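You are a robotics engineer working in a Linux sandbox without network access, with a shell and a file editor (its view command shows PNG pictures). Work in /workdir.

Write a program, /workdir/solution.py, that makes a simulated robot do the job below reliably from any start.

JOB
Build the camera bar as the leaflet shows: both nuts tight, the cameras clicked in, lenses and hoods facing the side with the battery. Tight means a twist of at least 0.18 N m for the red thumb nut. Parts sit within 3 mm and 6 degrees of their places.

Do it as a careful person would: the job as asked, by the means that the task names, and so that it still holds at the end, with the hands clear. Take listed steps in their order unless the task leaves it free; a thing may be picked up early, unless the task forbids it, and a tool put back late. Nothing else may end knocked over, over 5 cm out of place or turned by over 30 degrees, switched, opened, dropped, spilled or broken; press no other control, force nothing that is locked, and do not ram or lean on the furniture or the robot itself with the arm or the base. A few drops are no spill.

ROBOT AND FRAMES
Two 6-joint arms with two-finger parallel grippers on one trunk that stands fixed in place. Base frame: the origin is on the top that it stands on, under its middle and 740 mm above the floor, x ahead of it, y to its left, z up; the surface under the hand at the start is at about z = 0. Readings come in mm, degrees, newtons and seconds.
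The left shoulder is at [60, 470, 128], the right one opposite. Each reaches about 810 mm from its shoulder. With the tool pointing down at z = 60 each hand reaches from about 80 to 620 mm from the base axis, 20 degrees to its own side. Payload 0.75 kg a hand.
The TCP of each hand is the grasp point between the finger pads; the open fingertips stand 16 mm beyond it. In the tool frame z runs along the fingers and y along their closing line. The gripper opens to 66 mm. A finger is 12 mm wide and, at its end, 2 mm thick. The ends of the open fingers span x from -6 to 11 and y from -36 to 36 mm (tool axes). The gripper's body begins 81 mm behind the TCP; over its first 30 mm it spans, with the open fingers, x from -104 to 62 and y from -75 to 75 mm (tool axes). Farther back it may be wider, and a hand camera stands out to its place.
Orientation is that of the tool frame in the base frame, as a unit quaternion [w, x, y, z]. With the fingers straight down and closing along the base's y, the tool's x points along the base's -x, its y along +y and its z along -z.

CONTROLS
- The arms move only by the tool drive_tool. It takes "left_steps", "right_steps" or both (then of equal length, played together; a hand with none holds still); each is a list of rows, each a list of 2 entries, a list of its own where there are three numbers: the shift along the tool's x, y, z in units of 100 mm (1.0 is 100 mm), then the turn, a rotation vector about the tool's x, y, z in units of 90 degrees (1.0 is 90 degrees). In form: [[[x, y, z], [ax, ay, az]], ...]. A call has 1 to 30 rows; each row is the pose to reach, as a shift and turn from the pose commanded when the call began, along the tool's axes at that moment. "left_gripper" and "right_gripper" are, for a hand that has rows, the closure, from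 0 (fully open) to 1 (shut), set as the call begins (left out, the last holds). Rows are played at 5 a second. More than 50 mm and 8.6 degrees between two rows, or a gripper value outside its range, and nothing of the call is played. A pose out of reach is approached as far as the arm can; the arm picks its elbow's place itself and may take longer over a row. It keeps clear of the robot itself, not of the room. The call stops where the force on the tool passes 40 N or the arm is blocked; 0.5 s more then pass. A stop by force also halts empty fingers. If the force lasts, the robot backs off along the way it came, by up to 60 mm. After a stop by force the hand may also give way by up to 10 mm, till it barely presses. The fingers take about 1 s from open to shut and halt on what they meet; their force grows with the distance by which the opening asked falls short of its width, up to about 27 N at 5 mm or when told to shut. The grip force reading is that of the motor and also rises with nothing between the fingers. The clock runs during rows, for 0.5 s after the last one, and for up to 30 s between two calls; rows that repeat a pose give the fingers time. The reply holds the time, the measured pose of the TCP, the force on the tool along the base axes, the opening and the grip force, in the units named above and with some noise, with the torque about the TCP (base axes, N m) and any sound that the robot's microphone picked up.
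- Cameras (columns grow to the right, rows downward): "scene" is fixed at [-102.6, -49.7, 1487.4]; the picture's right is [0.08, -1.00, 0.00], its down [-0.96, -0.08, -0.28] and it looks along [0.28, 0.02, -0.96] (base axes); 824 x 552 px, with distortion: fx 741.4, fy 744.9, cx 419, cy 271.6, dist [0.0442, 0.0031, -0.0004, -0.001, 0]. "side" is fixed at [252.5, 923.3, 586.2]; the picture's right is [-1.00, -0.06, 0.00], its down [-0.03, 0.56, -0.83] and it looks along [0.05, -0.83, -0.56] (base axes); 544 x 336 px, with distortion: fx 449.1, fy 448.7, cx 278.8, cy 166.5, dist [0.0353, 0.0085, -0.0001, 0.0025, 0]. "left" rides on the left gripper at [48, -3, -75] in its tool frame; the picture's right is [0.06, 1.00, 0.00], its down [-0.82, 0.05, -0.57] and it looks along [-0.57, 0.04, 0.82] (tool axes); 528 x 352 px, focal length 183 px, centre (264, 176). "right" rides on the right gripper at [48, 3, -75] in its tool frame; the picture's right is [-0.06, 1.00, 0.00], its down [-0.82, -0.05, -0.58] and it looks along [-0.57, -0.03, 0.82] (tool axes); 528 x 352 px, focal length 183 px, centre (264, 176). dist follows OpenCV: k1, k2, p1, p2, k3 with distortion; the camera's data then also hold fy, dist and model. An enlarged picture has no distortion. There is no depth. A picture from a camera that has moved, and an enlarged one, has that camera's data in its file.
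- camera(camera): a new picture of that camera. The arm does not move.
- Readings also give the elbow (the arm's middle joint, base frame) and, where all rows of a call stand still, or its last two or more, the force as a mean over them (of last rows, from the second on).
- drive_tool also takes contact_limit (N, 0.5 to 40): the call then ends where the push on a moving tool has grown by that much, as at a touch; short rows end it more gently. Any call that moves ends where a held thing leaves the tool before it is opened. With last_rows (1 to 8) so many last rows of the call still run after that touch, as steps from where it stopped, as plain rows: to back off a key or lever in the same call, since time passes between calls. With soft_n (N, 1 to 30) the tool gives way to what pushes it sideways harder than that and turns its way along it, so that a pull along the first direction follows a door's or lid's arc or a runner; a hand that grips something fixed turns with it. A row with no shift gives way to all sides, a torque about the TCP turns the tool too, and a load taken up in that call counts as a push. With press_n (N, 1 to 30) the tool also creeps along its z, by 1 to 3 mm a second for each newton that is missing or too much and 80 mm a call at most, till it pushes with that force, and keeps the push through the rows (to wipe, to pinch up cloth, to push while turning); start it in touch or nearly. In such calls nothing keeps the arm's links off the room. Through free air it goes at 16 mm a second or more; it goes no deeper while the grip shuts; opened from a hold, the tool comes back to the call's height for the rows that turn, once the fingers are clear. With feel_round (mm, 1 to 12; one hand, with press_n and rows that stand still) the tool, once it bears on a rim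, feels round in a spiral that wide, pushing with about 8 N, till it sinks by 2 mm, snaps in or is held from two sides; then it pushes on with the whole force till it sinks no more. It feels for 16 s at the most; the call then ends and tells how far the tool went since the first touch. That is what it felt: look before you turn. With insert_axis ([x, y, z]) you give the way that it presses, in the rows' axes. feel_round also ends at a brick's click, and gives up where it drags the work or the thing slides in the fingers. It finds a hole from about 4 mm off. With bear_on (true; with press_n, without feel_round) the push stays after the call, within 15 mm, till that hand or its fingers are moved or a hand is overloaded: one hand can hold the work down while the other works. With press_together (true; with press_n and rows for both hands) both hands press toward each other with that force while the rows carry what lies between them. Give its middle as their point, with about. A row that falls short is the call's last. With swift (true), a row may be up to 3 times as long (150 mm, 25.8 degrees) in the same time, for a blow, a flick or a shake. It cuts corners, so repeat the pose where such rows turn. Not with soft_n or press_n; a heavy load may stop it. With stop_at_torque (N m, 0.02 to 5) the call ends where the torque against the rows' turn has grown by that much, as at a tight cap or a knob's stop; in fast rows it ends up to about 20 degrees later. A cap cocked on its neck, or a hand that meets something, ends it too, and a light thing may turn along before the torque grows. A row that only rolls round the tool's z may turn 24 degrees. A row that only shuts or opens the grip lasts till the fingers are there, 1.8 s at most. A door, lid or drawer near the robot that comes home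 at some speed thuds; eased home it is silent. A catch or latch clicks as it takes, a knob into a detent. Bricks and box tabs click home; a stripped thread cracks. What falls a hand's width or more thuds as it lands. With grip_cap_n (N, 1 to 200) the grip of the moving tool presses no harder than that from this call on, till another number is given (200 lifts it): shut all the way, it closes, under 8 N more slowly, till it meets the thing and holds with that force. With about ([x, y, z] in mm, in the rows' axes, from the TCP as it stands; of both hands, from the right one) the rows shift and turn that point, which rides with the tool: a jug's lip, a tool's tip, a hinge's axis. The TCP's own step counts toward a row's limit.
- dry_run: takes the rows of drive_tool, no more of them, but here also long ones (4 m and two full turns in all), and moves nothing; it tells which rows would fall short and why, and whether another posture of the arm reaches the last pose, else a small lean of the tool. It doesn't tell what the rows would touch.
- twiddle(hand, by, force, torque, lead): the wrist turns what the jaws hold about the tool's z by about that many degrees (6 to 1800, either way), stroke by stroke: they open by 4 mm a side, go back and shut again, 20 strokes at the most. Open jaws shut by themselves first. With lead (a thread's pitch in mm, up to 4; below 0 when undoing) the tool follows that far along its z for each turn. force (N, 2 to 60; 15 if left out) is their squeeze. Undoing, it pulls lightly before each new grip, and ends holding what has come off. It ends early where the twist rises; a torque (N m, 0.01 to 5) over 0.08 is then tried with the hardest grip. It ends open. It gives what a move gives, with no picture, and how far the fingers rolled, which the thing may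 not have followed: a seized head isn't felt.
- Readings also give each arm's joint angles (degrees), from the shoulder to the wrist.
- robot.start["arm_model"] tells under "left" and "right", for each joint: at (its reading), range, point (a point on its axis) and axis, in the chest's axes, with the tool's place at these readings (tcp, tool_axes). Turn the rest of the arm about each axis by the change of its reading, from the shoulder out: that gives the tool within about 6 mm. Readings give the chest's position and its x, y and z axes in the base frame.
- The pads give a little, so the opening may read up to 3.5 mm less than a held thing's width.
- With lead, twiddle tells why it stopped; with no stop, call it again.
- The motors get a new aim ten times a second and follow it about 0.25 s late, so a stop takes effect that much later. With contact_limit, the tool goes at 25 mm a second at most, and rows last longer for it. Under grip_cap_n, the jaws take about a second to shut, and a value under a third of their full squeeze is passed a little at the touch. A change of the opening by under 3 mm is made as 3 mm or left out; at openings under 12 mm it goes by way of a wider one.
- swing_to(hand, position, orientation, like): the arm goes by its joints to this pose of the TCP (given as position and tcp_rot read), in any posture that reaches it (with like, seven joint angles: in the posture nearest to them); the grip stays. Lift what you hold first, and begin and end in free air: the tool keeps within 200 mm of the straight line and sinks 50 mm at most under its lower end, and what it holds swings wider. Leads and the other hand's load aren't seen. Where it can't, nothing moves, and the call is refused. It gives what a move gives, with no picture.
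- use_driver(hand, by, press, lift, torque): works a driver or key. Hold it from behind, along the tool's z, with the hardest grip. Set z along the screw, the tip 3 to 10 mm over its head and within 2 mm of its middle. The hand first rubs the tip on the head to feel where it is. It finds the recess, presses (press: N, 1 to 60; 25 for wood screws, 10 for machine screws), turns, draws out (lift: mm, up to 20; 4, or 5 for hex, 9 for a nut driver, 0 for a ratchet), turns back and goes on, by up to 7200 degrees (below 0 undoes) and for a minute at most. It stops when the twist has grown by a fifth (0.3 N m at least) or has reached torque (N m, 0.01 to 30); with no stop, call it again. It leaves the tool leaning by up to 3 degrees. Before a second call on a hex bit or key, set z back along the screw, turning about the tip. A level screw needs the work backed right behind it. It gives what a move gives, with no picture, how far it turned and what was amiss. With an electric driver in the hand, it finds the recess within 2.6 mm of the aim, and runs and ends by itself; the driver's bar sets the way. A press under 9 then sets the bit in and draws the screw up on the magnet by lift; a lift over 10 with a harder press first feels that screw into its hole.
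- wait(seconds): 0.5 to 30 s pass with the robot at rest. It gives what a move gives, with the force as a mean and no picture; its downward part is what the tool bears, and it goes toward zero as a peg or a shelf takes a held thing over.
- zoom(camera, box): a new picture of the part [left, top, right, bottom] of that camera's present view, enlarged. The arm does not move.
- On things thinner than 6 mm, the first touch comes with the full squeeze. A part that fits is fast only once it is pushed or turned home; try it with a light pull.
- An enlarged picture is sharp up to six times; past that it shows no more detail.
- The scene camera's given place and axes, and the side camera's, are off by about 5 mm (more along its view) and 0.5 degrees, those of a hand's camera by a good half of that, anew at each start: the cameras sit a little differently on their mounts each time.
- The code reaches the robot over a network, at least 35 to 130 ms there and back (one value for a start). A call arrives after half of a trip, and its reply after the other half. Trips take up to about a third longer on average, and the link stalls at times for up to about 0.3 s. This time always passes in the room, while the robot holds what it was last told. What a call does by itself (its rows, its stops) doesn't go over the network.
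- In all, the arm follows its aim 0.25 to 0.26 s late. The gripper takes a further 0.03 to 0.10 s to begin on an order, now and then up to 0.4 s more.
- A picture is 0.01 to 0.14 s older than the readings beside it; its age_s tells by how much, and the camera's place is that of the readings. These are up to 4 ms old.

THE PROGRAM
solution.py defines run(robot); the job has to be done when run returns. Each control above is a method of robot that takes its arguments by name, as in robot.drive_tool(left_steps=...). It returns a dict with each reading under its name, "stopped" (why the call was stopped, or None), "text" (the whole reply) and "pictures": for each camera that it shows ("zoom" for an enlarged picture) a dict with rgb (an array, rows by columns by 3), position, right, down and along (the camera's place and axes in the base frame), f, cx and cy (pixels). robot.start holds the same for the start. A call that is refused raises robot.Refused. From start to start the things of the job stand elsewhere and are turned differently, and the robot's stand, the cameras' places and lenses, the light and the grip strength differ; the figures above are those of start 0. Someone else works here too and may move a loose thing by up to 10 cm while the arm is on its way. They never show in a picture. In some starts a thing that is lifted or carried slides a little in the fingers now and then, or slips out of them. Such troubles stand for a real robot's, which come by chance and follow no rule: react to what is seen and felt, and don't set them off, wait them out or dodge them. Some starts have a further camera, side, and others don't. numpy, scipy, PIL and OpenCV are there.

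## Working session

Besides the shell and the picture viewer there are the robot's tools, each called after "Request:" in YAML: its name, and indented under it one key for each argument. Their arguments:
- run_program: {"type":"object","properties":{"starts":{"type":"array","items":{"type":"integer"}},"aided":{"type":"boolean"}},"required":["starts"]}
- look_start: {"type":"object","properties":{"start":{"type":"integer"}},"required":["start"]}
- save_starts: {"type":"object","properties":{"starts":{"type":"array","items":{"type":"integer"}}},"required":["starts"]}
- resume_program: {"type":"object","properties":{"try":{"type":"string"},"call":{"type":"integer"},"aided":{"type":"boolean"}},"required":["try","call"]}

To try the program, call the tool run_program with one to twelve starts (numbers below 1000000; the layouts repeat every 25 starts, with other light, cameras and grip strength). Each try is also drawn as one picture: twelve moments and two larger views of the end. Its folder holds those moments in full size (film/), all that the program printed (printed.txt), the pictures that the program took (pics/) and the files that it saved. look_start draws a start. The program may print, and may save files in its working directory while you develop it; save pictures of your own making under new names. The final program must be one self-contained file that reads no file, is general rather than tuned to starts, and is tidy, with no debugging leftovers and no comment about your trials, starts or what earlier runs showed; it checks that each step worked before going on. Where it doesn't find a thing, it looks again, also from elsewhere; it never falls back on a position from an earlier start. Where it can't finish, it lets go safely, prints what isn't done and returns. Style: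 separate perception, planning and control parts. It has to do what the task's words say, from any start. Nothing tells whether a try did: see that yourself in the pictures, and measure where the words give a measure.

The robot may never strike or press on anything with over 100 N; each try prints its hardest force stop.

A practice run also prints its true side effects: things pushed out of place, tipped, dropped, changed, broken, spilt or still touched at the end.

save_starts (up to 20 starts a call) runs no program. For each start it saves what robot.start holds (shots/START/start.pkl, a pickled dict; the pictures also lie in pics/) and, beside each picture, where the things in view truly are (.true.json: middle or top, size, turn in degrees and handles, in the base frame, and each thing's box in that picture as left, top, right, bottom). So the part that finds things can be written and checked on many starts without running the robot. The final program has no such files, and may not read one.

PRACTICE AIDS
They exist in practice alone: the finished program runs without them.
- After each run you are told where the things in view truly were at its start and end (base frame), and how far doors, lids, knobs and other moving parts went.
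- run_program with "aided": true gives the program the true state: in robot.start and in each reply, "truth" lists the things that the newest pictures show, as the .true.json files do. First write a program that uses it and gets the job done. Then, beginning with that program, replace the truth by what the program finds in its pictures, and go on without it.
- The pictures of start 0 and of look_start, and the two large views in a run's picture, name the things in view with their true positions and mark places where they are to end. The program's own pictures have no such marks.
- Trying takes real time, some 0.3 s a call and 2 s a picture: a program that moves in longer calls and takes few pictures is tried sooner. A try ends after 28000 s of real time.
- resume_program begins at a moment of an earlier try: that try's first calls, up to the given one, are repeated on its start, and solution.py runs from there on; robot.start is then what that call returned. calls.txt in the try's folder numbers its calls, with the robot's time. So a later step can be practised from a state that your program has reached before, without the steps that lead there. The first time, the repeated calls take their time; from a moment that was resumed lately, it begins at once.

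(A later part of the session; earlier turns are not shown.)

```bash
cd /workdir && wc -l src/* && cat src/n_skills.py
```

```text
   369 src/a_geometry.py
   221 src/b_parts.py
   429 src/c_vision.py
    74 src/d_calibration.py
   188 src/e_survey.py
   194 src/f_world.py
   324 src/g_planner.py
    83 src/h_vantage.py
   209 src/k_arm.py
   124 src/l_eyes.py
   270 src/m_scout.py
   441 src/n_skills.py
    81 src/z_job.py
  3007 total


# ======================================================================================
# CONTROL: taking, carrying and fitting parts
# ======================================================================================

class Handler:
    """Brings a part into a hand in such a way that it can be built in.

    intent is the hand and pose last made for, and fumbles counts the mishaps since the last part was taken.
    """

    def __init__(self, world, mover, scout):
        self.world, self.mover, self.scout, self.arms = world, mover, scout, mover.arms
        self.intent, self.fumbles = None, 0

    def holder(self, thing):
        return next((arm for arm in self.arms.values() if arm.thing is thing), None)

    def plan(self, step, thing, near=None):
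        """The next carry of a thing, with no more daring than it takes, or None."""
        arm, transfer = self.holder(thing), None
        for daring in range(2 if arm else 3):
            planner = GraspPlanner(self.world, thing, step, self.mover.parked_bodies(), arm and (arm.hand, arm.grasp), daring)
            transfer = min(filter(None, (transfer, planner.plan(near))), key=lambda plan: plan.cost, default=None)
            if transfer and transfer.cost < 13:
                break
        log("  plan", thing.kind.name, thing.middle, describe(transfer))  # DEV
        if arm and not transfer:
            self.unload(arm)
            raise Mishap(f"the {thing.kind.name} could not be used as it was held")
        return transfer

    def clear_way(self, step):
        """Sets aside the parts of later steps that a hand still holds, or that would be hemmed in by then."""
        later = [thing for thing in self.world.loose(*PARTS) if thing.kind is not step.kind]
        for thing in sorted(later, key=lambda thing: not self.holder(thing)):
            vetted, thing.vetted, own = thing.vetted, True, self.world.last_step(thing.kind)
            if self.holder(thing) or not vetted and GraspPlanner(self.world, thing, own, self.mover.parked_bodies()).hemmed_in():
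                self.set_aside(thing)

    def set_aside(self, thing):
        """Moves a part of a later step to a free spot, if that can be done; tells whether it has."""
        step = self.world.last_step(thing.kind)
        transfer = self.plan(step, thing)
        if transfer and transfer.start is not None:
            transfer = self.approach(step, thing, transfer)
            if self.pick(self.arms[transfer.hand], thing, transfer):
                transfer = self.plan(step, thing)
        if transfer:
            self.set_down(self.arms[transfer.hand], transfer.end)
        return bool(transfer)

    def choose(self, step):
        """The part to be built in next, with its first carry: one that is held or badly seated, or else the easiest."""
        things, place = self.world.loose(step.kind), apply(self.world.place_of(step), step.kind.middle)
        things = ([thing for thing in things if self.holder(thing)]
                  or [thing for thing in things if np.linalg.norm(thing.middle - place) < 35] or things)
        plans = [(thing, self.plan(step, thing)) for thing in things]
        if any(transfer for _, transfer in plans):
            return min((plan for plan in plans if plan[1]), key=lambda plan: plan[1].cost)
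        neighbours = [(np.linalg.norm(other.middle - point), other) for point in [place] + [thing.middle for thing in things]
                      for other in self.world.loose(*PARTS) if other.kind is not step.kind]
        for distance, other in sorted(neighbours, key=lambda entry: entry[0]):
            if distance < 150 and self.set_aside(other):
                break
        raise Mishap(f"no {step.kind.name} can be taken as things lie")

    def fetch(self, step):
        """Tells the arm that holds a part for the step, and the pose at which it can let the part go."""
        thing, transfer = self.choose(step)
        for _ in range(8):
            slid = transfer.start is None
            if not slid:
                transfer = self.approach(step, thing, transfer)
                slid = self.pick(self.arms[transfer.hand], thing, transfer)
            arm, unsure = self.arms[transfer.hand], len(thing.options) > 1
            if unsure:
                self.scout.show(arm)
            if unsure or slid:
                transfer = self.plan(step, thing)
            if transfer.last:
                return arm, transfer.end
            self.set_down(arm, transfer.end)
            transfer = self.plan(step, thing)
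            if transfer is None:
                break
        raise Mishap(f"the {thing.kind.name} cannot be turned as it is needed")

    def approach(self, step, thing, transfer):
        """Takes the open hand over a thing and plans anew with what its camera shows, till the plan stands."""
        for _ in range(5):
            arm, tool = self.arms[transfer.hand], transfer.start @ transfer.grasp.pose
            self.intent = arm.hand, tool
            self.mover.park(self.mover.other(arm))
            router = self.mover.router(arm, transfer.grasp.opening)
            line = arm.kinematics.solve(np.array([tool @ shift(z=-back) for back in (42, 56, 70, 84)]))
            free = np.cumprod(np.r_[True, ((arm.kinematics.room(line) > 1) & (router.clearance(line) > 6))[1:]])
            if not self.mover.go(arm, line[free.sum() - 1], transfer.grasp.opening):
                raise Mishap(f"there is no way to the {thing.kind.name}")
            self.scout.inspect(arm, thing)
            transfer = self.plan(step, thing, self.intent)
            if transfer is None:
                break
            if transfer.hand == arm.hand and np.less(gap_between(tool, transfer.start @ transfer.grasp.pose), (12, 12)).all():
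                return transfer
        raise Mishap(f"the {thing.kind.name} cannot be taken as it lies")

    def pick(self, arm, thing, transfer):
        """Takes and lifts a thing; tells whether it sits in the hand otherwise than planned."""
        grasp, thing.pose = transfer.grasp, thing.kind.alike(thing.pose, transfer.start)
        skew = inverse(thing.pose) @ transfer.start
        self.move(arm, transfer.start @ grasp.pose @ shift(z=-42), pace=20, opening=grasp.opening)
        before = thing.pose
        self.scout.inspect(arm, thing)
        if gap_between(before, thing.pose)[1] > 45:
            raise Mishap(f"the {thing.kind.name} is not as it was")
        tool = thing.pose @ skew @ grasp.pose
        self.move(arm, tool @ shift(z=-30), tool @ shift(z=-1))
        arm.settle(tool, PINCH, 1.3, 1.0, 2)
        if gap_between(tool, arm.pose)[0] > 7:
            raise Mishap(f"the hand does not get to the {thing.kind.name}")
        width = arm.grip(0.0)
        log("  grip", width, grasp.width, twist_between(tool, arm.pose))  # DEV
        if not -4.5 < width - grasp.width < 2.5:
            raise Mishap(f"the fingers did not shut on the {thing.kind.name}")
        arm.thing, arm.grasp, self.fumbles = thing, Grasp(inverse(thing.pose @ skew) @ arm.pose, grasp.width), 0
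        arm.grasp.pose[:3, 3] -= arm.grasp.pose[:3, 1] * (arm.grasp.pose[:3, 1] @ (arm.grasp.pose - grasp.pose)[:3, 3])
        self.move(arm, shift(z=Station.RISE) @ arm.pose, pace=9)
        self.check_grip(arm)
        self.scout.check_held(arm)
        return not np.less(gap_between(grasp.pose, arm.grasp.pose), (3, 5)).all()

    @staticmethod
    def check_grip(arm):
        if not arm.holds:
            raise Mishap(f"the {arm.thing.kind.name} has slipped out of the hand")

    @staticmethod
    def move(arm, *targets, **options):
        stopped = arm.line(*targets, **options)
        if stopped:
            raise Mishap(f"the {arm.hand} hand was stopped ({stopped})")

    def carry(self, arm, pose, rise):
        """Takes the held thing to so many mm over a pose."""
        self.intent = arm.hand, pose @ arm.grasp.pose
        if not self.mover.go(arm, arm.kinematics.solve(shift(z=rise) @ pose @ arm.grasp.pose)):
            raise Mishap(f"there is no way for the {arm.thing.kind.name}")
        self.check_grip(arm)

    def set_down(self, arm, pose):
        thing = arm.thing
        self.carry(arm, pose, Station.RISE)
        pose = pose @ self.scout.check_held(arm)
        tool = pose @ arm.grasp.pose
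        self.move(arm, shift(z=6) @ tool)
        self.move(arm, shift(z=-1.5) @ tool, pace=5)
        thing.level = apply(pose, thing.kind.middle)[2] - thing.kind.height(pose) / 2
        self.let_go(arm)
        self.draw_back(arm, 42, 56, 70)
        self.scout.inspect(arm, thing)

    def unload(self, arm):
        """Puts down what a hand holds, however it sits there; it has to be found anew."""
        thing = arm.thing
        tool = unloading(self.mover.router(arm), thing.kind.boxes.at(inverse(arm.grasp.pose)), self.world.spots(40))
        if tool is None:
            raise Mishap(f"there is no room to put the {thing.kind.name} down")
        self.carry(arm, tool @ inverse(arm.grasp.pose), 40)
        arm.line(tool, pace=6, free=False, contact_limit=15)
        self.let_go(arm)
        self.world.lose(thing)
        self.draw_back(arm, 56)

    @staticmethod
    def let_go(arm):
        arm.thing.pose = arm.pose @ inverse(arm.grasp.pose)
        opening, arm.thing, arm.grasp = arm.grasp.opening, None, None
        arm.grip(opening)

    def draw_back(self, arm, *distances):
        """Takes the open hand back along its fingers, by the first of some distances at which it is clear."""
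        targets = np.array([arm.pose @ shift(z=-distance) for distance in distances])
        joints = arm.kinematics.solve(targets)
        target = targets[np.where(arm.kinematics.room(joints) > 0, self.mover.router(arm).clearance(joints, 9.0), -99).argmax()]
        for _ in range(3):
            arm.sync()
            self.move(arm, target)
            log("  drawn back", targets.tolist().index(target.tolist()), twist_between(target, arm.pose))  # DEV
            if gap_between(target, arm.pose)[0] < 7:
                return
            arm.synced = False
        raise Mishap(f"the {arm.hand} hand does not come back")

    def back_off(self, arm):
        """After a mishap, takes a hand clear of what it has met; it keeps what it still holds, and nothing else."""
        arm.synced = False
        if arm.thing:
            arm.grip(0.0)
            if arm.holds:
                arm.thing.pose = arm.pose @ inverse(arm.grasp.pose)
            else:
                self.world.lose(arm.thing)
                self.let_go(arm)
        elif arm.value("finger_force") > 5:
            arm.grip(arm.opening + 10)
        if arm.pose[2, 3] < 320:
            ways = [shift(z=36) @ arm.pose, arm.pose @ shift(z=-40)][::1 if arm.thing else -1]
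            joints = arm.kinematics.solve(np.array(ways))
            router = self.mover.router(arm)
            good = (arm.kinematics.room(joints) > -2) & (router.clearance(joints) > min(router.clearance(arm.joints), 3.0) - 1)
            if good.any():
                arm.sync()
                arm.line(ways[good.argmax()], pace=9)

    def recover(self):
        """Takes the hands clear after a mishap; a part is put down after its second one, to be taken anew."""
        if self.intent:
            self.world.shunned.append(self.intent)
        self.fumbles += 1
        for arm in self.arms.values():
            self.back_off(arm)
        for arm in self.arms.values():
            if arm.thing and self.fumbles % 2 == 0:
                self.unload(arm)


class Fitter:
    """Puts a held part in its place, and makes it fast there."""

    TIGHT, TIGHT_ENOUGH = 0.34, 0.27

    def __init__(self, world, scout, handler):
        self.world, self.scout, self.handler, self.mover = world, scout, handler, handler.mover

    def fit(self, arm, step, end):
        thing, clicks = arm.thing, arm.link.clicks
        self.handler.carry(arm, self.world.gate_of(step) @ end, step.depth + 10)
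        checkpoint("over " + step.kind.name, (arm, step))  # DEV
        if step.gate:
            self.pass_gate(arm, step)
        self.insert(arm, step)
        if step.kind is CAMERA and arm.link.clicks == clicks:
            arm.press(16, 24, 30)
        clicked = step.kind is CAMERA and arm.link.clicks > clicks
        held, grasp = arm.pose, arm.grasp
        self.handler.let_go(arm)
        if clicked:
            thing.pose, step.thing, step.fast = self.world.place_of(step), thing, True
        self.lay_flat(arm, step.kind, held)
        if step.gate:
            self.handler.draw_back(arm, Station.CLEAR)
            self.handler.move(arm, self.world.gate_of(step) @ arm.pose, pace=6)
        else:
            self.handler.draw_back(arm, Station.CLEAR, 48, 62)
        if not clicked and not self.check_seat(arm, step, thing):
            self.take_back(arm, step, thing, grasp)
            raise Mishap(f"the {step.kind.name} does not sit right")

    def pass_gate(self, arm, step):
        """Lines the hand up in front of the place, and takes it in slowly."""
        for _ in range(2):
            tool = shift(z=step.depth + 8) @ self.scout.take_aim(arm, step)
            arm.settle(self.world.gate_of(step) @ tool, -80 * Z)
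        log("  gate", self.mover.router(arm).clearance(arm.kinematics.solve(np.array([tool, shift(z=-20) @ tool]))))  # DEV
        self.handler.move(arm, tool, pace=6)

    def lay_flat(self, arm, kind, held):
        """Nudges a part that was tipped forward in the hand at the pose held, so that it sinks into its pocket."""
        along, back = self.world.foot.pose[:3, :2].T
        if kind is RECORDER:
            self.handler.move(arm, shift(*-7 * back) @ held, held, pace=4, free=False)
        if kind is BATTERY:
            swung = nudged(held @ shift(z=-85), np.r_[0, 0, 0, 7.5 * along]) @ shift(z=85)
            self.handler.move(arm, swung, pace=4, free=False)
            arm.grip(58.0)

    def check_seat(self, arm, step, thing):
        """Takes a part that has been let go for built in, if it sits as it should; tells whether it does."""
        off = self.scout.find_at_place(arm, step, thing)
        aside, above = 2.2 if step.kind is HOOD else 3.5, 8.0 if step.kind is NUT else 4.5
        if np.hypot(*off[:2]) > aside or off[2] > step.proud + above or (np.abs(off[3:]) > 5.5).any():
            return False
        play = np.clip(off * (1, 1, 0, 0, 0, 1), -1.5, 1.5)
        thing.pose = thing.kind.alike(self.world.place_of(step), thing.pose) @ nudged(shift(z=step.proud), play)
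        step.thing, step.fast = thing, not step.proud
        return True

    def take_back(self, arm, step, thing, grasp):
        """Grips a part as before if it hangs on its pocket's wall, where the bar leaves room for no other grasp."""
        entry = thing.kind.alike(self.world.place_of(step) @ step.entry, thing.pose)
        if step.kind in (RECORDER, BATTERY) and np.less(gap_between(entry, thing.pose), (12, 14)).all():
            tool = shift(*thing.middle - apply(entry, thing.kind.middle)) @ entry @ grasp.pose
            self.handler.move(arm, tool @ shift(z=-Station.CLEAR), tool, pace=6)
            arm.thing, arm.grasp = thing, grasp
            arm.grip(0.0)

    def make_fast(self, step):
        if step.kind is NUT:
            self.tighten(step)
        else:
            self.click_in(step)
        step.thing.pose, step.fast = shift(z=-step.proud) @ step.thing.pose, True

    def line_up(self, arm, step):
        """Holds the part over its place, in line with it; tells the tool's pose that seats it."""
        for _ in range(4):
            tool = self.scout.take_aim(arm, step)
            point = apply(inverse(arm.grasp.pose), (0, 0, 0))
            miss = np.hypot(*(apply(tool, point) - apply(arm.pose, point))[:2])
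            turned = gap_between(tool, arm.pose)[1]
            log("  line up", miss, turned)  # DEV
            if miss < 2.5 and turned < 2:
                break
            self.handler.move(arm, shift(z=step.depth + 10) @ tool)
        return tool

    def enter(self, arm, step):
        """Lowers the part till it goes in; where it lands on a rim instead, it is lifted and tried a little aside.

        Tells the tool's pose that seats the part.
        """
        for _ in range(3):
            tool, hole = self.line_up(arm, step), HoleSearch()
            point = apply(inverse(arm.grasp.pose), (0, 0, 0))
            for _ in range(7):
                aim = shift(*hole.likeliest()) @ tool
                self.handler.move(arm, shift(z=step.depth + 5) @ aim, pace=7)
                arm.settle(shift(z=step.depth + 4.5) @ aim, point)
                for deep in (4, 7):
                    self.handler.move(arm, shift(z=step.depth - deep) @ aim, pace=4, free=False)
                    landed = apply(arm.pose, point) - apply(tool, point)
                    log("  landed", hole.likeliest(), landed - step.depth * Z, arm.force)  # DEV
                    if landed[2] < step.depth - 3:
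                        return shift(*landed[:2]) @ tool
                hole.rule_out(landed[:2])
            self.handler.move(arm, shift(z=step.depth + 10) @ tool, pace=7)
        raise Mishap(f"the {step.kind.name} does not go in")

    def insert(self, arm, step):
        """Lowers the part into its place, square with the foot; a cradle or hood that binds drops once it is let go."""
        seat = self.enter(arm, step) @ inverse(arm.grasp.pose)
        if step.snug:
            seat = self.world.place_of(step) @ shift(y=-step.snug) @ step.entry
            height = min(step.depth - 4, (arm.pose @ inverse(arm.grasp.pose) - seat)[2, 3] - 1)
            self.handler.move(arm, shift(z=height) @ seat @ arm.grasp.pose, pace=4, free=False)
        if step.kind in (CRADLE, CAMERA, HOOD):
            seat = frame(step.kind.alike(self.world.foot.pose @ step.place, seat)[:3, :3], seat[:3, 3])
        self.handler.move(arm, shift(z={NUT: 4, BATTERY: 0}.get(step.kind, -4)) @ seat @ arm.grasp.pose, pace=5, free=False)
        if step.kind is not NUT and self.way_left(arm, step) > 4.5:
            arm.press(12)
            if self.way_left(arm, step) > (0.8 * step.depth if step.kind in (CRADLE, HOOD) else 4.5):
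                raise Mishap(f"the {step.kind.name} does not go down")

    def way_left(self, arm, step):
        """How far the held part is seen to be above where it is to be let go."""
        miss = twist_between(self.scout.take_aim(arm, step) @ inverse(arm.grasp.pose), arm.thing.pose)
        log("  down", miss, arm.force)  # DEV
        return miss[2] - step.proud

    def click_in(self, step):
        """Presses a camera home with the tips of the shut fingers."""
        camera = step.thing
        holds = [shift(z=CAMERA.size[2]) @ turn(2, yaw) @ turn(1, 180 + lean) @ shift(z=-16)
                 for lean in (0, 10, 20, 30) for yaw in range(0, 360, 30)]
        tools = camera.pose @ np.array(holds)
        for arm in self.mover.nearest_first(camera.middle):
            router = Router(arm.kinematics, gripper_boxes(0.0), self.world.obstacles(camera))
            joints = arm.kinematics.solve(np.array([shift(z=40) @ tools, shift(z=-5) @ tools]))
            good = np.flatnonzero(((arm.kinematics.room(joints) > 4) & (router.clearance(joints) > 4)).all(axis=0))
            if len(good) and self.mover.go(arm, joints[0, good[0]], 40.0):
                self.scout.find_build(self.scout.site_views(arm, step))
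                clicks, tool = arm.link.clicks, camera.pose @ holds[good[0]]
                self.handler.move(arm, shift(z=15) @ tool, opening=0.0)
                self.handler.move(arm, tool, pace=5, free=False)
                arm.press(18, 26, 30)
                self.handler.draw_back(arm, 30)
                if arm.link.clicks > clicks:
                    return
        raise Mishap("the camera does not click in")

    def plan_stroke(self, step, opening):
        """The arm that is to turn a nut, and the joint angles along its stroke."""
        place, plans = shift(*step.thing.pose[:2, 3], self.world.place_of(step)[2, 3]), []
        for arm in self.mover.nearest_first(place[:3, 3]):
            obstacles = Boxes.join(self.world.obstacles(step.thing), self.mover.parked_bodies()[arm.hand])
            plans.append((arm, nut_stroke(Router(arm.kinematics, gripper_boxes(opening), obstacles), place)))
        return max(plans, key=lambda plan: min(len(plan[1]), 24))

    def tighten(self, step):
        """Runs a nut down its stud, stroke by stroke, and pulls it tight; a leaning hand runs it with a lighter grip."""
        opening = 36.0
        arm, stroke = self.plan_stroke(step, opening)
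        log("  stroke", arm.hand, len(stroke), stroke[0] if len(stroke) else None)  # DEV
        if len(stroke) < 4 or not self.mover.go(
                arm, arm.kinematics.solve(arm.kinematics.forward(stroke[0]) @ shift(z=-30)), opening):
            raise Mishap("there is no way to the nut")
        before = self.world.place_of(step)
        self.scout.find_build(self.scout.site_views(arm, step))
        tools = shift(*(self.world.place_of(step) - before)[:3, 3]) @ arm.kinematics.forward(stroke)
        stroke, force = arm.kinematics.solve(tools), 200.0 if tilt_between(tools[0, :3, 2], -Z) < 5 else 13.0
        square = int(np.abs(stroke[:-3, 5] + 10).argmin())
        self.handler.move(arm, tools[0], pace=7)
        for _ in range(400 // len(stroke)):
            self.grip_nut(arm, stroke[0], force)
            snug = arm.follow([stroke[1:] - stroke[0] + arm.joints], 48.0, free=False, stop_at_torque=0.12)
            log("  turned", arm.value("width"), twist_between(tools[0] @ shift(*PINCH), arm.pose @ shift(*PINCH)), snug)  # DEV
            self.wind_back(arm, stroke[square if snug else 0, 5], opening)
            if snug:
                self.grip_nut(arm, stroke[square])
                if self.pull_tight(arm):
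                    arm.grip(opening)
                    self.handler.move(arm, arm.pose @ shift(z=-30))
                    return
                self.wind_back(arm, stroke[0, 5], opening)
        raise Mishap("the nut does not get tight")

    @staticmethod
    def grip_nut(arm, joints, force=200.0):
        arm.settle(arm.kinematics.forward(joints), PINCH, 1.0, 1.8, 3)
        arm.rest()
        if abs(arm.grip(0.0, force) - 24.5) > 4:
            raise Mishap("the fingers did not shut on the nut")

    @staticmethod
    def wind_back(arm, roll, opening):
        """Opens the fingers and rolls them back to an angle of the last joint."""
        arm.grip(opening)
        arm.sync()
        if arm.follow([np.r_[arm.joints[:5], roll]], 60.0):
            raise Mishap("the hand met something beside the nut")

    def pull_tight(self, arm):
        """Rolls the hand on in small steps, till the twist is ample or the fingers slip; tells whether it was enough."""
        twists = [0.0]
        while len(twists) < 17 and np.mean(twists[-2:]) < self.TIGHT:
            arm.play([arm.aim @ turn(2, 3)] * 3)
            twists.append(-arm.pose[:3, 2] @ arm.value("ft_torque"))
        log("  twists", np.array(twists))  # DEV
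        return np.mean(twists[-2:]) > self.TIGHT or np.convolve(twists, np.ones(3) / 3).max() > self.TIGHT_ENOUGH
```

```bash
cd /workdir && sed -n 60,120p runs/041_start50/log.txt | cut -c1-220; echo ......; sed -n 716,768p runs/041_start50/log.txt | cut -c1-220
```

```text
 108   found upright 0.98 [392.18 415.66 67] [-0 0 1]
 108   found upright 0.93 [391.77 349.9 67] [0 -0 1]
 108   found nut 0.91 [352.52 271.69 11.5] [-0 0 1]
 108    label [0.94 0.94 0.95]
 108    lenses [-0.02 -0.01 -0.01]
 108    lenses [-0.02 -0.02 -0.01]
 108    lenses [-0.01 -0 -0.01]
 108    lenses [-0.01 -0 -0.01]
 108    lenses [-0.01 -0.02 -0.01]
 108    lenses [-0.01 -0 -0.01]
 108 == checkpoint upright sim 149 s, real 211 s, cpu 22 s
 108   plan camera [181.82 -320.45 14] right cost 12.5 relay tilt 21/21 end [103 124 14] w 62
 108   travel right [28 -13 133 16 77 -141] 3
 113   inspect camera 0.78 99.20 [1.5 -0.42 0.75 0.17 0.52 0.11]
 113    lenses [-0.1 -0.02 -0.01]
 113    lenses [-0.01 -0 -0.16]
 113    neighbour tray 0.76 91.59 [-2.23 -3.46 -0.24 -0.02 -0.1 -0.07]
 113    neighbour cradle 0.81 32.30 [0.85 0.12 -0.41 -0.02 0.01 0.62]
 113   plan camera [183.27 -320.86 14.76] right cost 12.6 relay tilt 22/21 end [103 124 14] w 62
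 116   inspect camera 0.80 97.23 [-0.04 -0 0.62 0.12 0.35 0.01]
 116    lenses [-0.03 -0.17 -0.11]
 116    lenses [-0.22 -0.02 -0.22]
 116    neighbour tray 0.73 94.09 [-0.18 -0.49 -0.17 0.06 -0.09 0.03]
 116    neighbour cradle 0.68 39.08 [-0.12 -0.05 0.24 -0.01 -0.03 -0.54]
 117    settle [-1.06 -0.95 -1.9 0.01 0.09 0.23]
 118    settle [-1.14 -0.71 -0.65 -0.03 0.01 0.01]
 120   grip 61.00 62.00 [-2.15 -1.9 -0.32 -0.68 0.48 0.46]
 123   held 0.83 110.92 [0.95 -0.65 0.5 -0.12 0.28 -0.46]
 123    lenses [-0.09 -0.01 -0.03]
 123    lenses [-0.17 -0.04 -0.39]
 123   travel right [79 47 53 17 65 -46] 3
 127   held 0.81 109.92 [-0.06 -0.01 -0.07 -0.22 -0.23 0.12]
 127    lenses [-0.08 -0.02 -0.41]
 127    lenses [-0.13 -0.06 -0.01]
 131   drawn back 0 [1.06 -3.25 -12.9 -1.33 0.26 0.1]
 133   drawn back 0 [0.97 0.93 -6.99 -0.36 -0.13 0.08]
 135   drawn back 0 [-0.16 -2.02 -7.04 -0.86 0.1 0.17]
 135 MISHAP the right hand does not come back 
 137   travel right [8 -5 35 0 30 0] 2
 152   review build 0.80 [0.44 -0.62 1.04 0.27 0.12 0.17]
 152   review hood 0.99
 152   review hood 0.99
 152   review nut 1.02
 152   review camera 0.91
 152   review nut 0.90
 152   review upright 0.93
 152   review cradle 0.95
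 152   review upright 0.98
 152   review cradle 0.93
 152   review recorder 1.00
 152   review cradle 0.95
 152   review camera 1.10
 152   review camera 0.87
 152   review hood 0.94
 152   review battery 0.96
 152   review rail 1.01
 152 == checkpoint upright sim 235 s, real 353 s, cpu 45 s
 152   plan upright [392.18 415.66 67] left cost 0.0 last tilt 0/0 end [306 -6 15] w 20
 152   plan upright [391.77 349.9 67] left cost 0.0 last tilt 0/0 end [306 -6 15] w 20
 152   travel left [-20 1 100 -0 79 -21] 2
 156   inspect upright 0.79 66.94 [0.54 -0.13 -0.52 -0.07 0.42 -1.33]
......
 809   held 0.87 110.12 [0.37 -0.33 -0.08 0.01 0.37 -0.09]
 809   travel left [-40 42 40 -30 74 -128] 4
 812 == checkpoint over camera sim 1578 s, real 1798 s, cpu 135 s
 814   held 0.86 130.09 [0.18 0.01 0.2 0 0.24 0.03]
 814   build 0.76 258.72 [0.28 -0.78 0.18 -0.52 -0.12 0.08]
 814   refine rail 8 0.64 94.19 [-0.15 0.22 0.03 0.18 -0.01 -0.07]
 814   refine foot 1 0.82 165.59 [-0.03 -0.02 -0.03 0.06 0.01 0.01]
 814   refine cradle 1 0.52 58.74 [-0 -0 -0 -0 -0 -0.06]
 814   line up 1.61 1.29
 815    settle [-0.33 0.75 8.41 -0.67 -0.59 -0.04]
 816    settle [-0.4 0.62 7.75 -0.58 -0.32 0.2]
 817    settle [-0.68 0.51 5.26 -0.08 -0.48 0.14]
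 818    settle [-0.77 -0.44 3.87 -0.25 -0.08 -0.24]
 819    settle [1.52 0.66 -0.87 0.06 -0.35 0.09]
 820    settle [-0.72 -0.03 -1.11 -0.03 0.15 -0.08]
 822   landed [0 0] [0.22 -0.16 -2.56] [11.5 -7.9 1.7]
 823   landed [0 0] [0.4 -0.15 -5.24] [12.3 -9.4 3.1]
 826   held 0.86 122.28 [-0.03 0.04 -0.02 -0.04 -0.04 -0.02]
 826   build 0.75 285.45 [-0.08 0.37 -0.11 0.11 0.07 0.06]
 826   refine rail 8 0.65 112.11 [0.08 -0.41 0.03 0.04 -0.05 0.25]
 826   refine foot 1 0.83 171.82 [0.01 0.1 -0.04 0.05 0.05 -0.15]
 826   refine cradle 1 0.57 73.86 [0 -0.02 0.01 -0.04 0 0.05]
 826   down [0.1 0.09 3.33 -0.71 -1.25 0.21] [10.5 -7.8 5.4]
 827   pressed 16 [472.38 5.24 176.91] [5.6 -3.6 14.9]
 828   pressed 24 [472.22 2.08 175.86] [3.6 -2.3 22.5]
 829   pressed 30 [472.92 -0.7 174.58] [3.1 -2.7 29.4]
 830   eased [471.93 3.92 175.15] [-4.4 2.5 5.5]
 831   synced True [472.03 3.11 176.39] [4.3 -4.1 2.3]
 833   drawn back 2 [-0.43 -0.28 2.18 -0.28 -0.16 0.03]
 835   build 0.74 282.25 [0.48 0.18 0.47 0.17 -0.2 -0.1]
 835   refine rail 8 0.73 205.15 [0.17 -0.04 -0.03 -0.09 -0.25 0.06]
 835   refine foot 1 0.80 65.82 [-0.07 -0.07 -0.03 0.08 0.13 0]
 835   seat 0.84 57.24 [0.03 0.78 1.8 0.3 -0.02 0.84]
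 835 MISHAP the camera does not click in 
 837   travel left [-8 -5 35 0 30 0] 2
 851   review build 0.79 [0.62 -0.86 -0.27 -0.31 0.16 0.13]
 851   review hood 1.00
 851   review hood 0.99
 851   review hood 0.94
 851   review battery 0.96
 851   review recorder 0.98
 851 == checkpoint camera sim 1623 s, real 1889 s, cpu 139 s
 851 MISHAP the camera does not click in 
 863   review build 0.80 [0 0.07 0.04 0.02 0 -0.02]
 863   review hood 0.99
 863   review hood 0.99
 863   review hood 0.94
 863   review battery 0.96
 863   review recorder 0.98
 863 == checkpoint camera sim 1623 s, real 1901 s, cpu 141 s
 863 MISHAP the camera does not click in 
 875   review build 0.79 [-0.02 -0.08 -0.03 -0.03 -0 0.03]
 875   review hood 1.00
```

```bash
cd /workdir && cat src/k_arm.py src/l_eyes.py
```

```text
# ======================================================================================
# CONTROL: the robot and its arms
# ======================================================================================

class Link:
    """Calls the robot, keeps its latest readings and counts the clicks that it hears."""

    def __init__(self, robot):
        self.robot, self.reading, self.clicks = robot, robot.start, 0

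    def call(self, control, **arguments):
        try:
            reply = getattr(self.robot, control)(**arguments)
        except self.robot.Refused as refusal:
            raise Mishap(f"{control} was refused ({refusal})") from refusal
        if "left_position" in reply:
            self.reading = reply
        self.clicks += any(sound in reply["text"].partition("heard:")[2] for sound in ("snap", "click"))
        note_call(control, arguments, reply)  # DEV
        return reply


class Arm:
    """Moves one arm to true poses, allowing for its joints' offsets, their sag and their friction."""

    OPEN = 66.0
    # By how much each joint's aim leads it while it moves down (first row) and up (second row) its scale.
    LAG = np.array([[-0.16, -2.55, -0.75, -0.12, -0.27, -0.2], [0.12, -0.17, 0.05, 0.15, 0.2, 0.14]])
    STILL = np.array([0.015, 0.05, 0.03, 0.05, 0.05, 0.1])

    def __init__(self, hand, link, calibration):
        self.hand, self.link, self.calibration = hand, link, calibration
        self.nominal, self.kinematics = calibration.nominal[hand], calibration.kinematics[hand]
        self.mount = inverse(self.read_pose) @ View(link.reading["pictures"][hand]).read
        self.aim, self.lag, self.synced = self.read_pose, self.LAG.copy(), False
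        self.thing, self.grasp = None, None

    def value(self, name):
        return self.link.reading[f"{self.hand}_{name}"]

    @property
    def read_joints(self):
        return self.nominal.joints(self.link.reading)

    @property
    def read_pose(self):
        return self.nominal.forward(self.read_joints)

    @property
    def joints(self):
        return self.read_joints + self.calibration.offsets(self.hand)

    @property
    def pose(self):
        return self.kinematics.forward(self.joints)

    @property
    def force(self):
        return np.array(self.value("wrist_force"))

    @property
    def opening(self):
        return self.grasp.width if self.thing else self.value("width")

    @property
    def holds(self):
        return self.value("width") > self.grasp.width - 5

    @property
    def in_hand(self):
        """The boxes that ride on the tool."""
        boxes = gripper_boxes(self.opening)
        return Boxes.join(boxes, self.thing.kind.boxes.at(inverse(self.grasp.pose))) if self.thing else boxes

    @property
    def body(self):
        return Boxes.join(self.kinematics.body(self.joints, self.in_hand), self.kinematics.base())

    def play(self, poses, opening=None, **options):
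        """Commands these poses, as they would be read, one to a row; tells why it stopped, if it did."""
        if opening is not None:
            options[self.hand + "_gripper"] = float(np.clip(1 - opening / self.OPEN, 0, 1))
        for first in range(0, len(poses), 30):
            batch = poses[first:first + 30]
            steps = [inverse(self.aim) @ pose for pose in batch]
            rows = [[(step[:3, 3] / 100).tolist(), (rotation_vector(step) / 90).tolist()] for step in steps]
            reply = self.link.call("drive_tool", **{self.hand + "_steps": rows}, **options)
            self.aim = batch[-1]
            if reply["stopped"] or "out of reach" in reply["text"]:
                self.aim, self.synced = self.read_pose if reply["stopped"] else self.resting_aim, False
                return reply["stopped"] or "a pose is out of reach"
        return None

    def rows(self, aims, pace):
        """Poses through the aims for the joints, at most pace mm apart, with a gentle start and end."""
        fine = np.vstack([np.linspace(a, b, 20, endpoint=False) for a, b in zip(aims, aims[1:])] + [aims[-1]])
        poses = self.nominal.forward(fine)
        shifts = np.linalg.norm(np.diff(poses[:, :3, 3], axis=0), axis=1)
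        turns = np.degrees(Rotation.from_matrix(poses[1:, :3, :3] @ poses[:-1, :3, :3].transpose(0, 2, 1)).magnitude())
        swings = np.abs(np.diff(fine, axis=0)).max(axis=1)
        efforts = np.max([shifts / pace, turns / min(7.5, pace / 4), swings / 10.0], axis=0)
        length = np.r_[0, np.cumsum(efforts + 1e-9)]
        count = int(np.ceil(length[-1]))
        strides = np.minimum(1, 0.4 * np.minimum(np.arange(count + 2) + 1, np.arange(count + 2)[::-1] + 1))
        marks = np.cumsum(strides) / strides.sum() * length[-1] if count > 1 else length[-1:]
        return list(self.nominal.forward(np.column_stack([np.interp(marks, length, column) for column in fine.T])))

    def follow(self, stretches, pace=40.0, opening=None, free=True, **options):
        """Goes through runs of true joint angles, slowing between the runs; each joint's aim leads by its lag."""
        offsets, rows = self.calibration.offsets(self.hand), []
        here, aim = self.read_joints, self.nominal.solve(self.aim)
        for stretch in stretches:
            aims, before = [aim], here
            for there in np.atleast_2d(stretch) - offsets:
                lag, moving = np.where(there > here, self.lag[1], self.lag[0]), np.abs(there - here) > self.STILL
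                aims += [np.where(moving, here + lag, aim), np.where(moving, there + lag, aim)]
                before, here, aim = here, np.where(moving, there, here), aims[-1]
            rows += self.rows(aims, pace)
        stopped = self.play(rows + rows[-1:] * 2, opening, **options)
        if free and not stopped and self.synced:
            self.learn_lag(here - before)
        return stopped

    def learn_lag(self, move):
        """Notes how far behind its aim each joint has come to rest after its last move."""
        lag = self.nominal.solve(self.aim) - self.read_joints
        note_lag(self.read_joints, move, lag)  # DEV
        for k in np.flatnonzero(np.abs(move) > self.STILL):
            way = int(move[k] > 0)
            learnt = self.lag[way, k] + 0.25 * (lag[k] - self.lag[way, k])
            self.lag[way, k] = np.clip(learnt, self.LAG[way, k] - 0.6, self.LAG[way, k] + 0.6)

    def line(self, *targets, pace=14.0, **options):
        """Goes straight from one true pose to the next."""
        stretches = []
        for start, target in zip((self.pose,) + targets, targets):
            twist = twist_between(start, target)
            count = int(max(np.linalg.norm(twist[:3]) / 15, np.linalg.norm(twist[3:]) / 5)) + 1
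            stretches.append(self.kinematics.solve(np.array([nudged(start, twist * (k + 1) / count) for k in range(count)])))
        return self.follow(stretches, pace, **options)

    def settle(self, target, point, within=0.6, slack=2.5, tries=6):
        """Corrects the hand till a point of it is right over where the target has it, up to slack mm off in height.

        Small misses are left to the waist and the wrist, which have far less friction than shoulder and elbow.
        """
        light, weights = [0, 3, 4, 5], np.array([1.0, 1.0, 0.1, 0.3, 0.3, 1.5])
        for _ in range(tries):
            here, goal = self.pose @ shift(*point), self.joints
            miss = twist_between(here, target @ shift(*point))
            log("   settle", miss)  # DEV
            if abs(miss[2]) > slack or np.hypot(*miss[3:5]) > 1.3:
                goal = self.kinematics.solve(target)
            elif np.hypot(*miss[:2]) > within or abs(miss[5]) > within:
                jacobian = self.kinematics.jacobian(goal, point)[:, light] * weights[:, None]
                goal[light] += np.linalg.solve(jacobian.T @ jacobian + 0.02 * np.eye(4), jacobian.T @ (miss * weights))
            else:
                return
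            if self.follow([goal], 14.0):
                raise Mishap("the hand met something")

    def grip(self, opening, force=200.0):
        """Opens or shuts the fingers where they are, with no more than that force, and tells their opening."""
        self.play([self.aim] * 4, opening, grip_cap_n=force)
        return self.value("width")

    @property
    def resting_aim(self):
        """The aim that just bears the arm's weight where it is, so that its joints do not creep."""
        return self.nominal.forward(self.read_joints + self.lag.mean(axis=0))

    def rest(self):
        self.play([self.resting_aim])

    def sync(self):
        """Gives the arm an aim that is exactly known, at which it rests where it is."""
        if self.synced:
            return
        self.aim = aim = self.resting_aim
        quaternion = np.roll(Rotation.from_matrix(aim[:3, :3]).as_quat(), 1)
        posture = np.insert(self.nominal.solve(aim) * self.nominal.senses, 2, 0.0)
        with contextlib.suppress(Mishap):
            reply = self.link.call("swing_to", hand=self.hand, position=aim[:3, 3].tolist(),
                                   orientation=quaternion.tolist(), like=posture.tolist())
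            self.aim, self.synced = self.read_pose if reply["stopped"] else aim, not reply["stopped"]

    def unstretch(self):
        """Bends an arm that is all but straight, dipping the hand a little; a rising one folds the elbow the wrong way."""
        bend = 30 - self.read_joints[2]
        if bend > 11:
            self.sync()
            self.follow([self.joints + bend * np.array([0, -0.36, 1, 0, -0.8, 0])], 5.0, free=False)

    def press(self, *forces):
        """Pushes straight down with one force after the other, till something clicks, and eases off again."""
        clicks, down = self.link.clicks, (self.pose[:3, :3].T @ -Z).tolist()
        for force in forces:
            if self.play([self.aim] * 8, press_n=force, insert_axis=down):
                return
            log("  pressed", force, self.pose[:3, 3], self.force)  # DEV
            if self.link.clicks > clicks:
                break
        self.play([self.aim] * 8, press_n=1, insert_axis=down)
        log("  eased", self.pose[:3, 3], self.force)  # DEV
        self.synced = False
        self.sync()
        log("  synced", self.synced, self.pose[:3, 3], self.force)  # DEV


# ======================================================================================
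# CONTROL: the cameras, and the arms' ways through the room
# ======================================================================================

class Eyes:
    """Takes pictures, and notes on each where its camera truly is and which of the robot's parts it shows."""

    MAST_FOOT = Boxes.between(((-50, -50, 0), (50, 50, 30))).shape()

    def __init__(self, link, calibration, arms):
        self.link, self.calibration, self.arms = link, calibration, arms
        self.lenses = {camera: View(link.reading["pictures"][camera]) for camera in HANDS + ("scene",)}

    def _noted(self, view, camera):
        view.camera = camera
        if camera in HANDS:
            arm = self.arms[camera]
            view.joints = arm.nominal.solve(view.read @ inverse(arm.mount))
            view.tool = arm.kinematics.forward(view.joints + self.calibration.offsets(camera))
            view.blockers = [(finger_shape(arm.opening), view.tool)]
        else:
            bodies = [boxes for arm in self.arms.values() for boxes in
                      (arm.kinematics.body(arm.joints, gripper_boxes(arm.opening)), arm.kinematics.base())]
            view.blockers = [(Boxes.join(*bodies).shape(), np.eye(4)), (self.MAST_FOOT, np.eye(4))]
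        view.pose = self.calibration.camera(view)
        return view

    def outlook(self, camera):
        """A camera's present view, without a new picture."""
        view = copy.copy(self.lenses[camera])
        if camera in HANDS:
            view.read = self.arms[camera].read_pose @ self.arms[camera].mount
        return self._noted(view, camera)

    def wide(self, camera):
        return self._noted(View(self.link.call("camera", camera=camera)["pictures"][camera]), camera)

    def _zoom(self, camera, corner, size):
        return self.link.call("zoom", camera=camera, box=[int(round(v)) for v in (*corner, *corner + size)])["pictures"]["zoom"]

    def close(self, camera, points, margin=12.0):
        """An enlarged view of some points and so many mm round them; finer than the shapes are known is of no use."""
        view = self.outlook(camera)
        pixels, depth = view.project(np.atleast_2d(points))
        pixels, per_mm = np.clip(pixels, 0, view.size), view.focal[0] / max(np.median(depth), 30.0)
        low, high = pixels.min(axis=0) - margin * per_mm, pixels.max(axis=0) + margin * per_mm
        size = view.size * min(max(((high - low) / view.size).max(), 0.2 * per_mm, 1 / 6), 0.9)
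        return self._noted(View(self._zoom(camera, np.clip((low + high - size) / 2, 0, view.size - size), size)), camera)

    def table(self):
        """The scene camera's view of the whole table, joined from enlarged pictures."""
        view = self.outlook("scene")
        pixels, depth = view.project(table_grid(20).reshape(-1, 3))
        pixels = pixels[view.inside(pixels)]
        zoom = np.clip(np.median(depth) / view.focal[0] / 0.7, 1.5, 4)
        size, low, high = view.size / zoom, pixels.min(axis=0), pixels.max(axis=0)
        counts = np.ceil((high - low - size) / (size - 100 / zoom)).astype(int) + 1
        corners = itertools.product(*(np.linspace(a, b, n) for a, b, n in zip(low, np.maximum(high - size, low), counts)))
        tiles = [self._zoom("scene", np.array(corner), size) for corner in corners
                 if (np.abs(pixels - corner - size / 2) < 0.45 * size).all(axis=1).any()]
        return self._noted(View(joined(tiles)), "scene")


class Mover:
    """Takes an arm through free air, with the other one drawn up out of its way."""

    PARKED = {"left": np.array([-8.0, -5, 35, 0, 30, 0]), "right": np.array([8.0, -5, 35, 0, 30, 0])}

    def __init__(self, world, arms):
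        self.world, self.arms = world, arms
        self.margins, self.trails = dict.fromkeys(HANDS, 25.0), dict.fromkeys(HANDS, ())

    def other(self, arm):
        return self.arms[HANDS[1 - HANDS.index(arm.hand)]]

    def nearest_first(self, point):
        return sorted(self.arms.values(), key=lambda arm: np.linalg.norm(arm.pose[:3, 3] - point))

    def parked_bodies(self):
        """For each hand, the room that the other arm takes while it is parked."""
        others = {hand: self.other(arm) for hand, arm in self.arms.items()}
        return {hand: Boxes.join(arm.kinematics.body(self.PARKED[arm.hand], gripper_boxes(arm.OPEN)), arm.kinematics.base())
                for hand, arm in others.items()}

    def router(self, arm, opening=None):
        in_hand = arm.in_hand if opening is None else gripper_boxes(opening)
        obstacles = Boxes.join(self.world.obstacles(arm.thing), self.other(arm).body)
        return Router(arm.kinematics, in_hand.grown(self.margins[arm.hand]), obstacles)

    def travel(self, arm, joints, opening=None):
        """Goes to the joint angles; False if no way is found."""
        arm.synced = False
        arm.unstretch()
        way = self.router(arm, opening).route(arm.joints, joints, self.trails[arm.hand])
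        log("  travel", arm.hand, joints.round(), None if way is None else len(way))  # DEV
        if way is None:
            return False
        self.trails[arm.hand] = (*self.trails[arm.hand], *way[:-1])[-12:]
        arm.sync()
        stopped = arm.follow(way[1:], opening=opening)
        if arm.thing:
            arm.thing.pose = arm.pose @ inverse(arm.grasp.pose)
        if stopped:
            raise Mishap(f"the {arm.hand} arm was stopped on its way ({stopped})")
        if np.abs(arm.joints - joints).max() > 8:
            raise Mishap(f"the {arm.hand} arm has not arrived")
        return True

    def park(self, arm):
        if np.abs(arm.joints - self.PARKED[arm.hand]).max() > 9 and not self.travel(arm, self.PARKED[arm.hand]):
            raise Mishap(f"the {arm.hand} arm finds no way out")

    def go(self, arm, joints, opening=None):
        self.park(self.other(arm))
        return self.travel(arm, joints, opening)

    def go_near(self, arm, choices, costs=0.0):
        """Goes to the nearest of some rows of joint angles that can be reached; tells its index, or None."""
        for index in np.argsort(Router.stride(choices, arm.joints) + costs)[:5]:
            if self.go(arm, choices[index]):
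                return index
        return None
```

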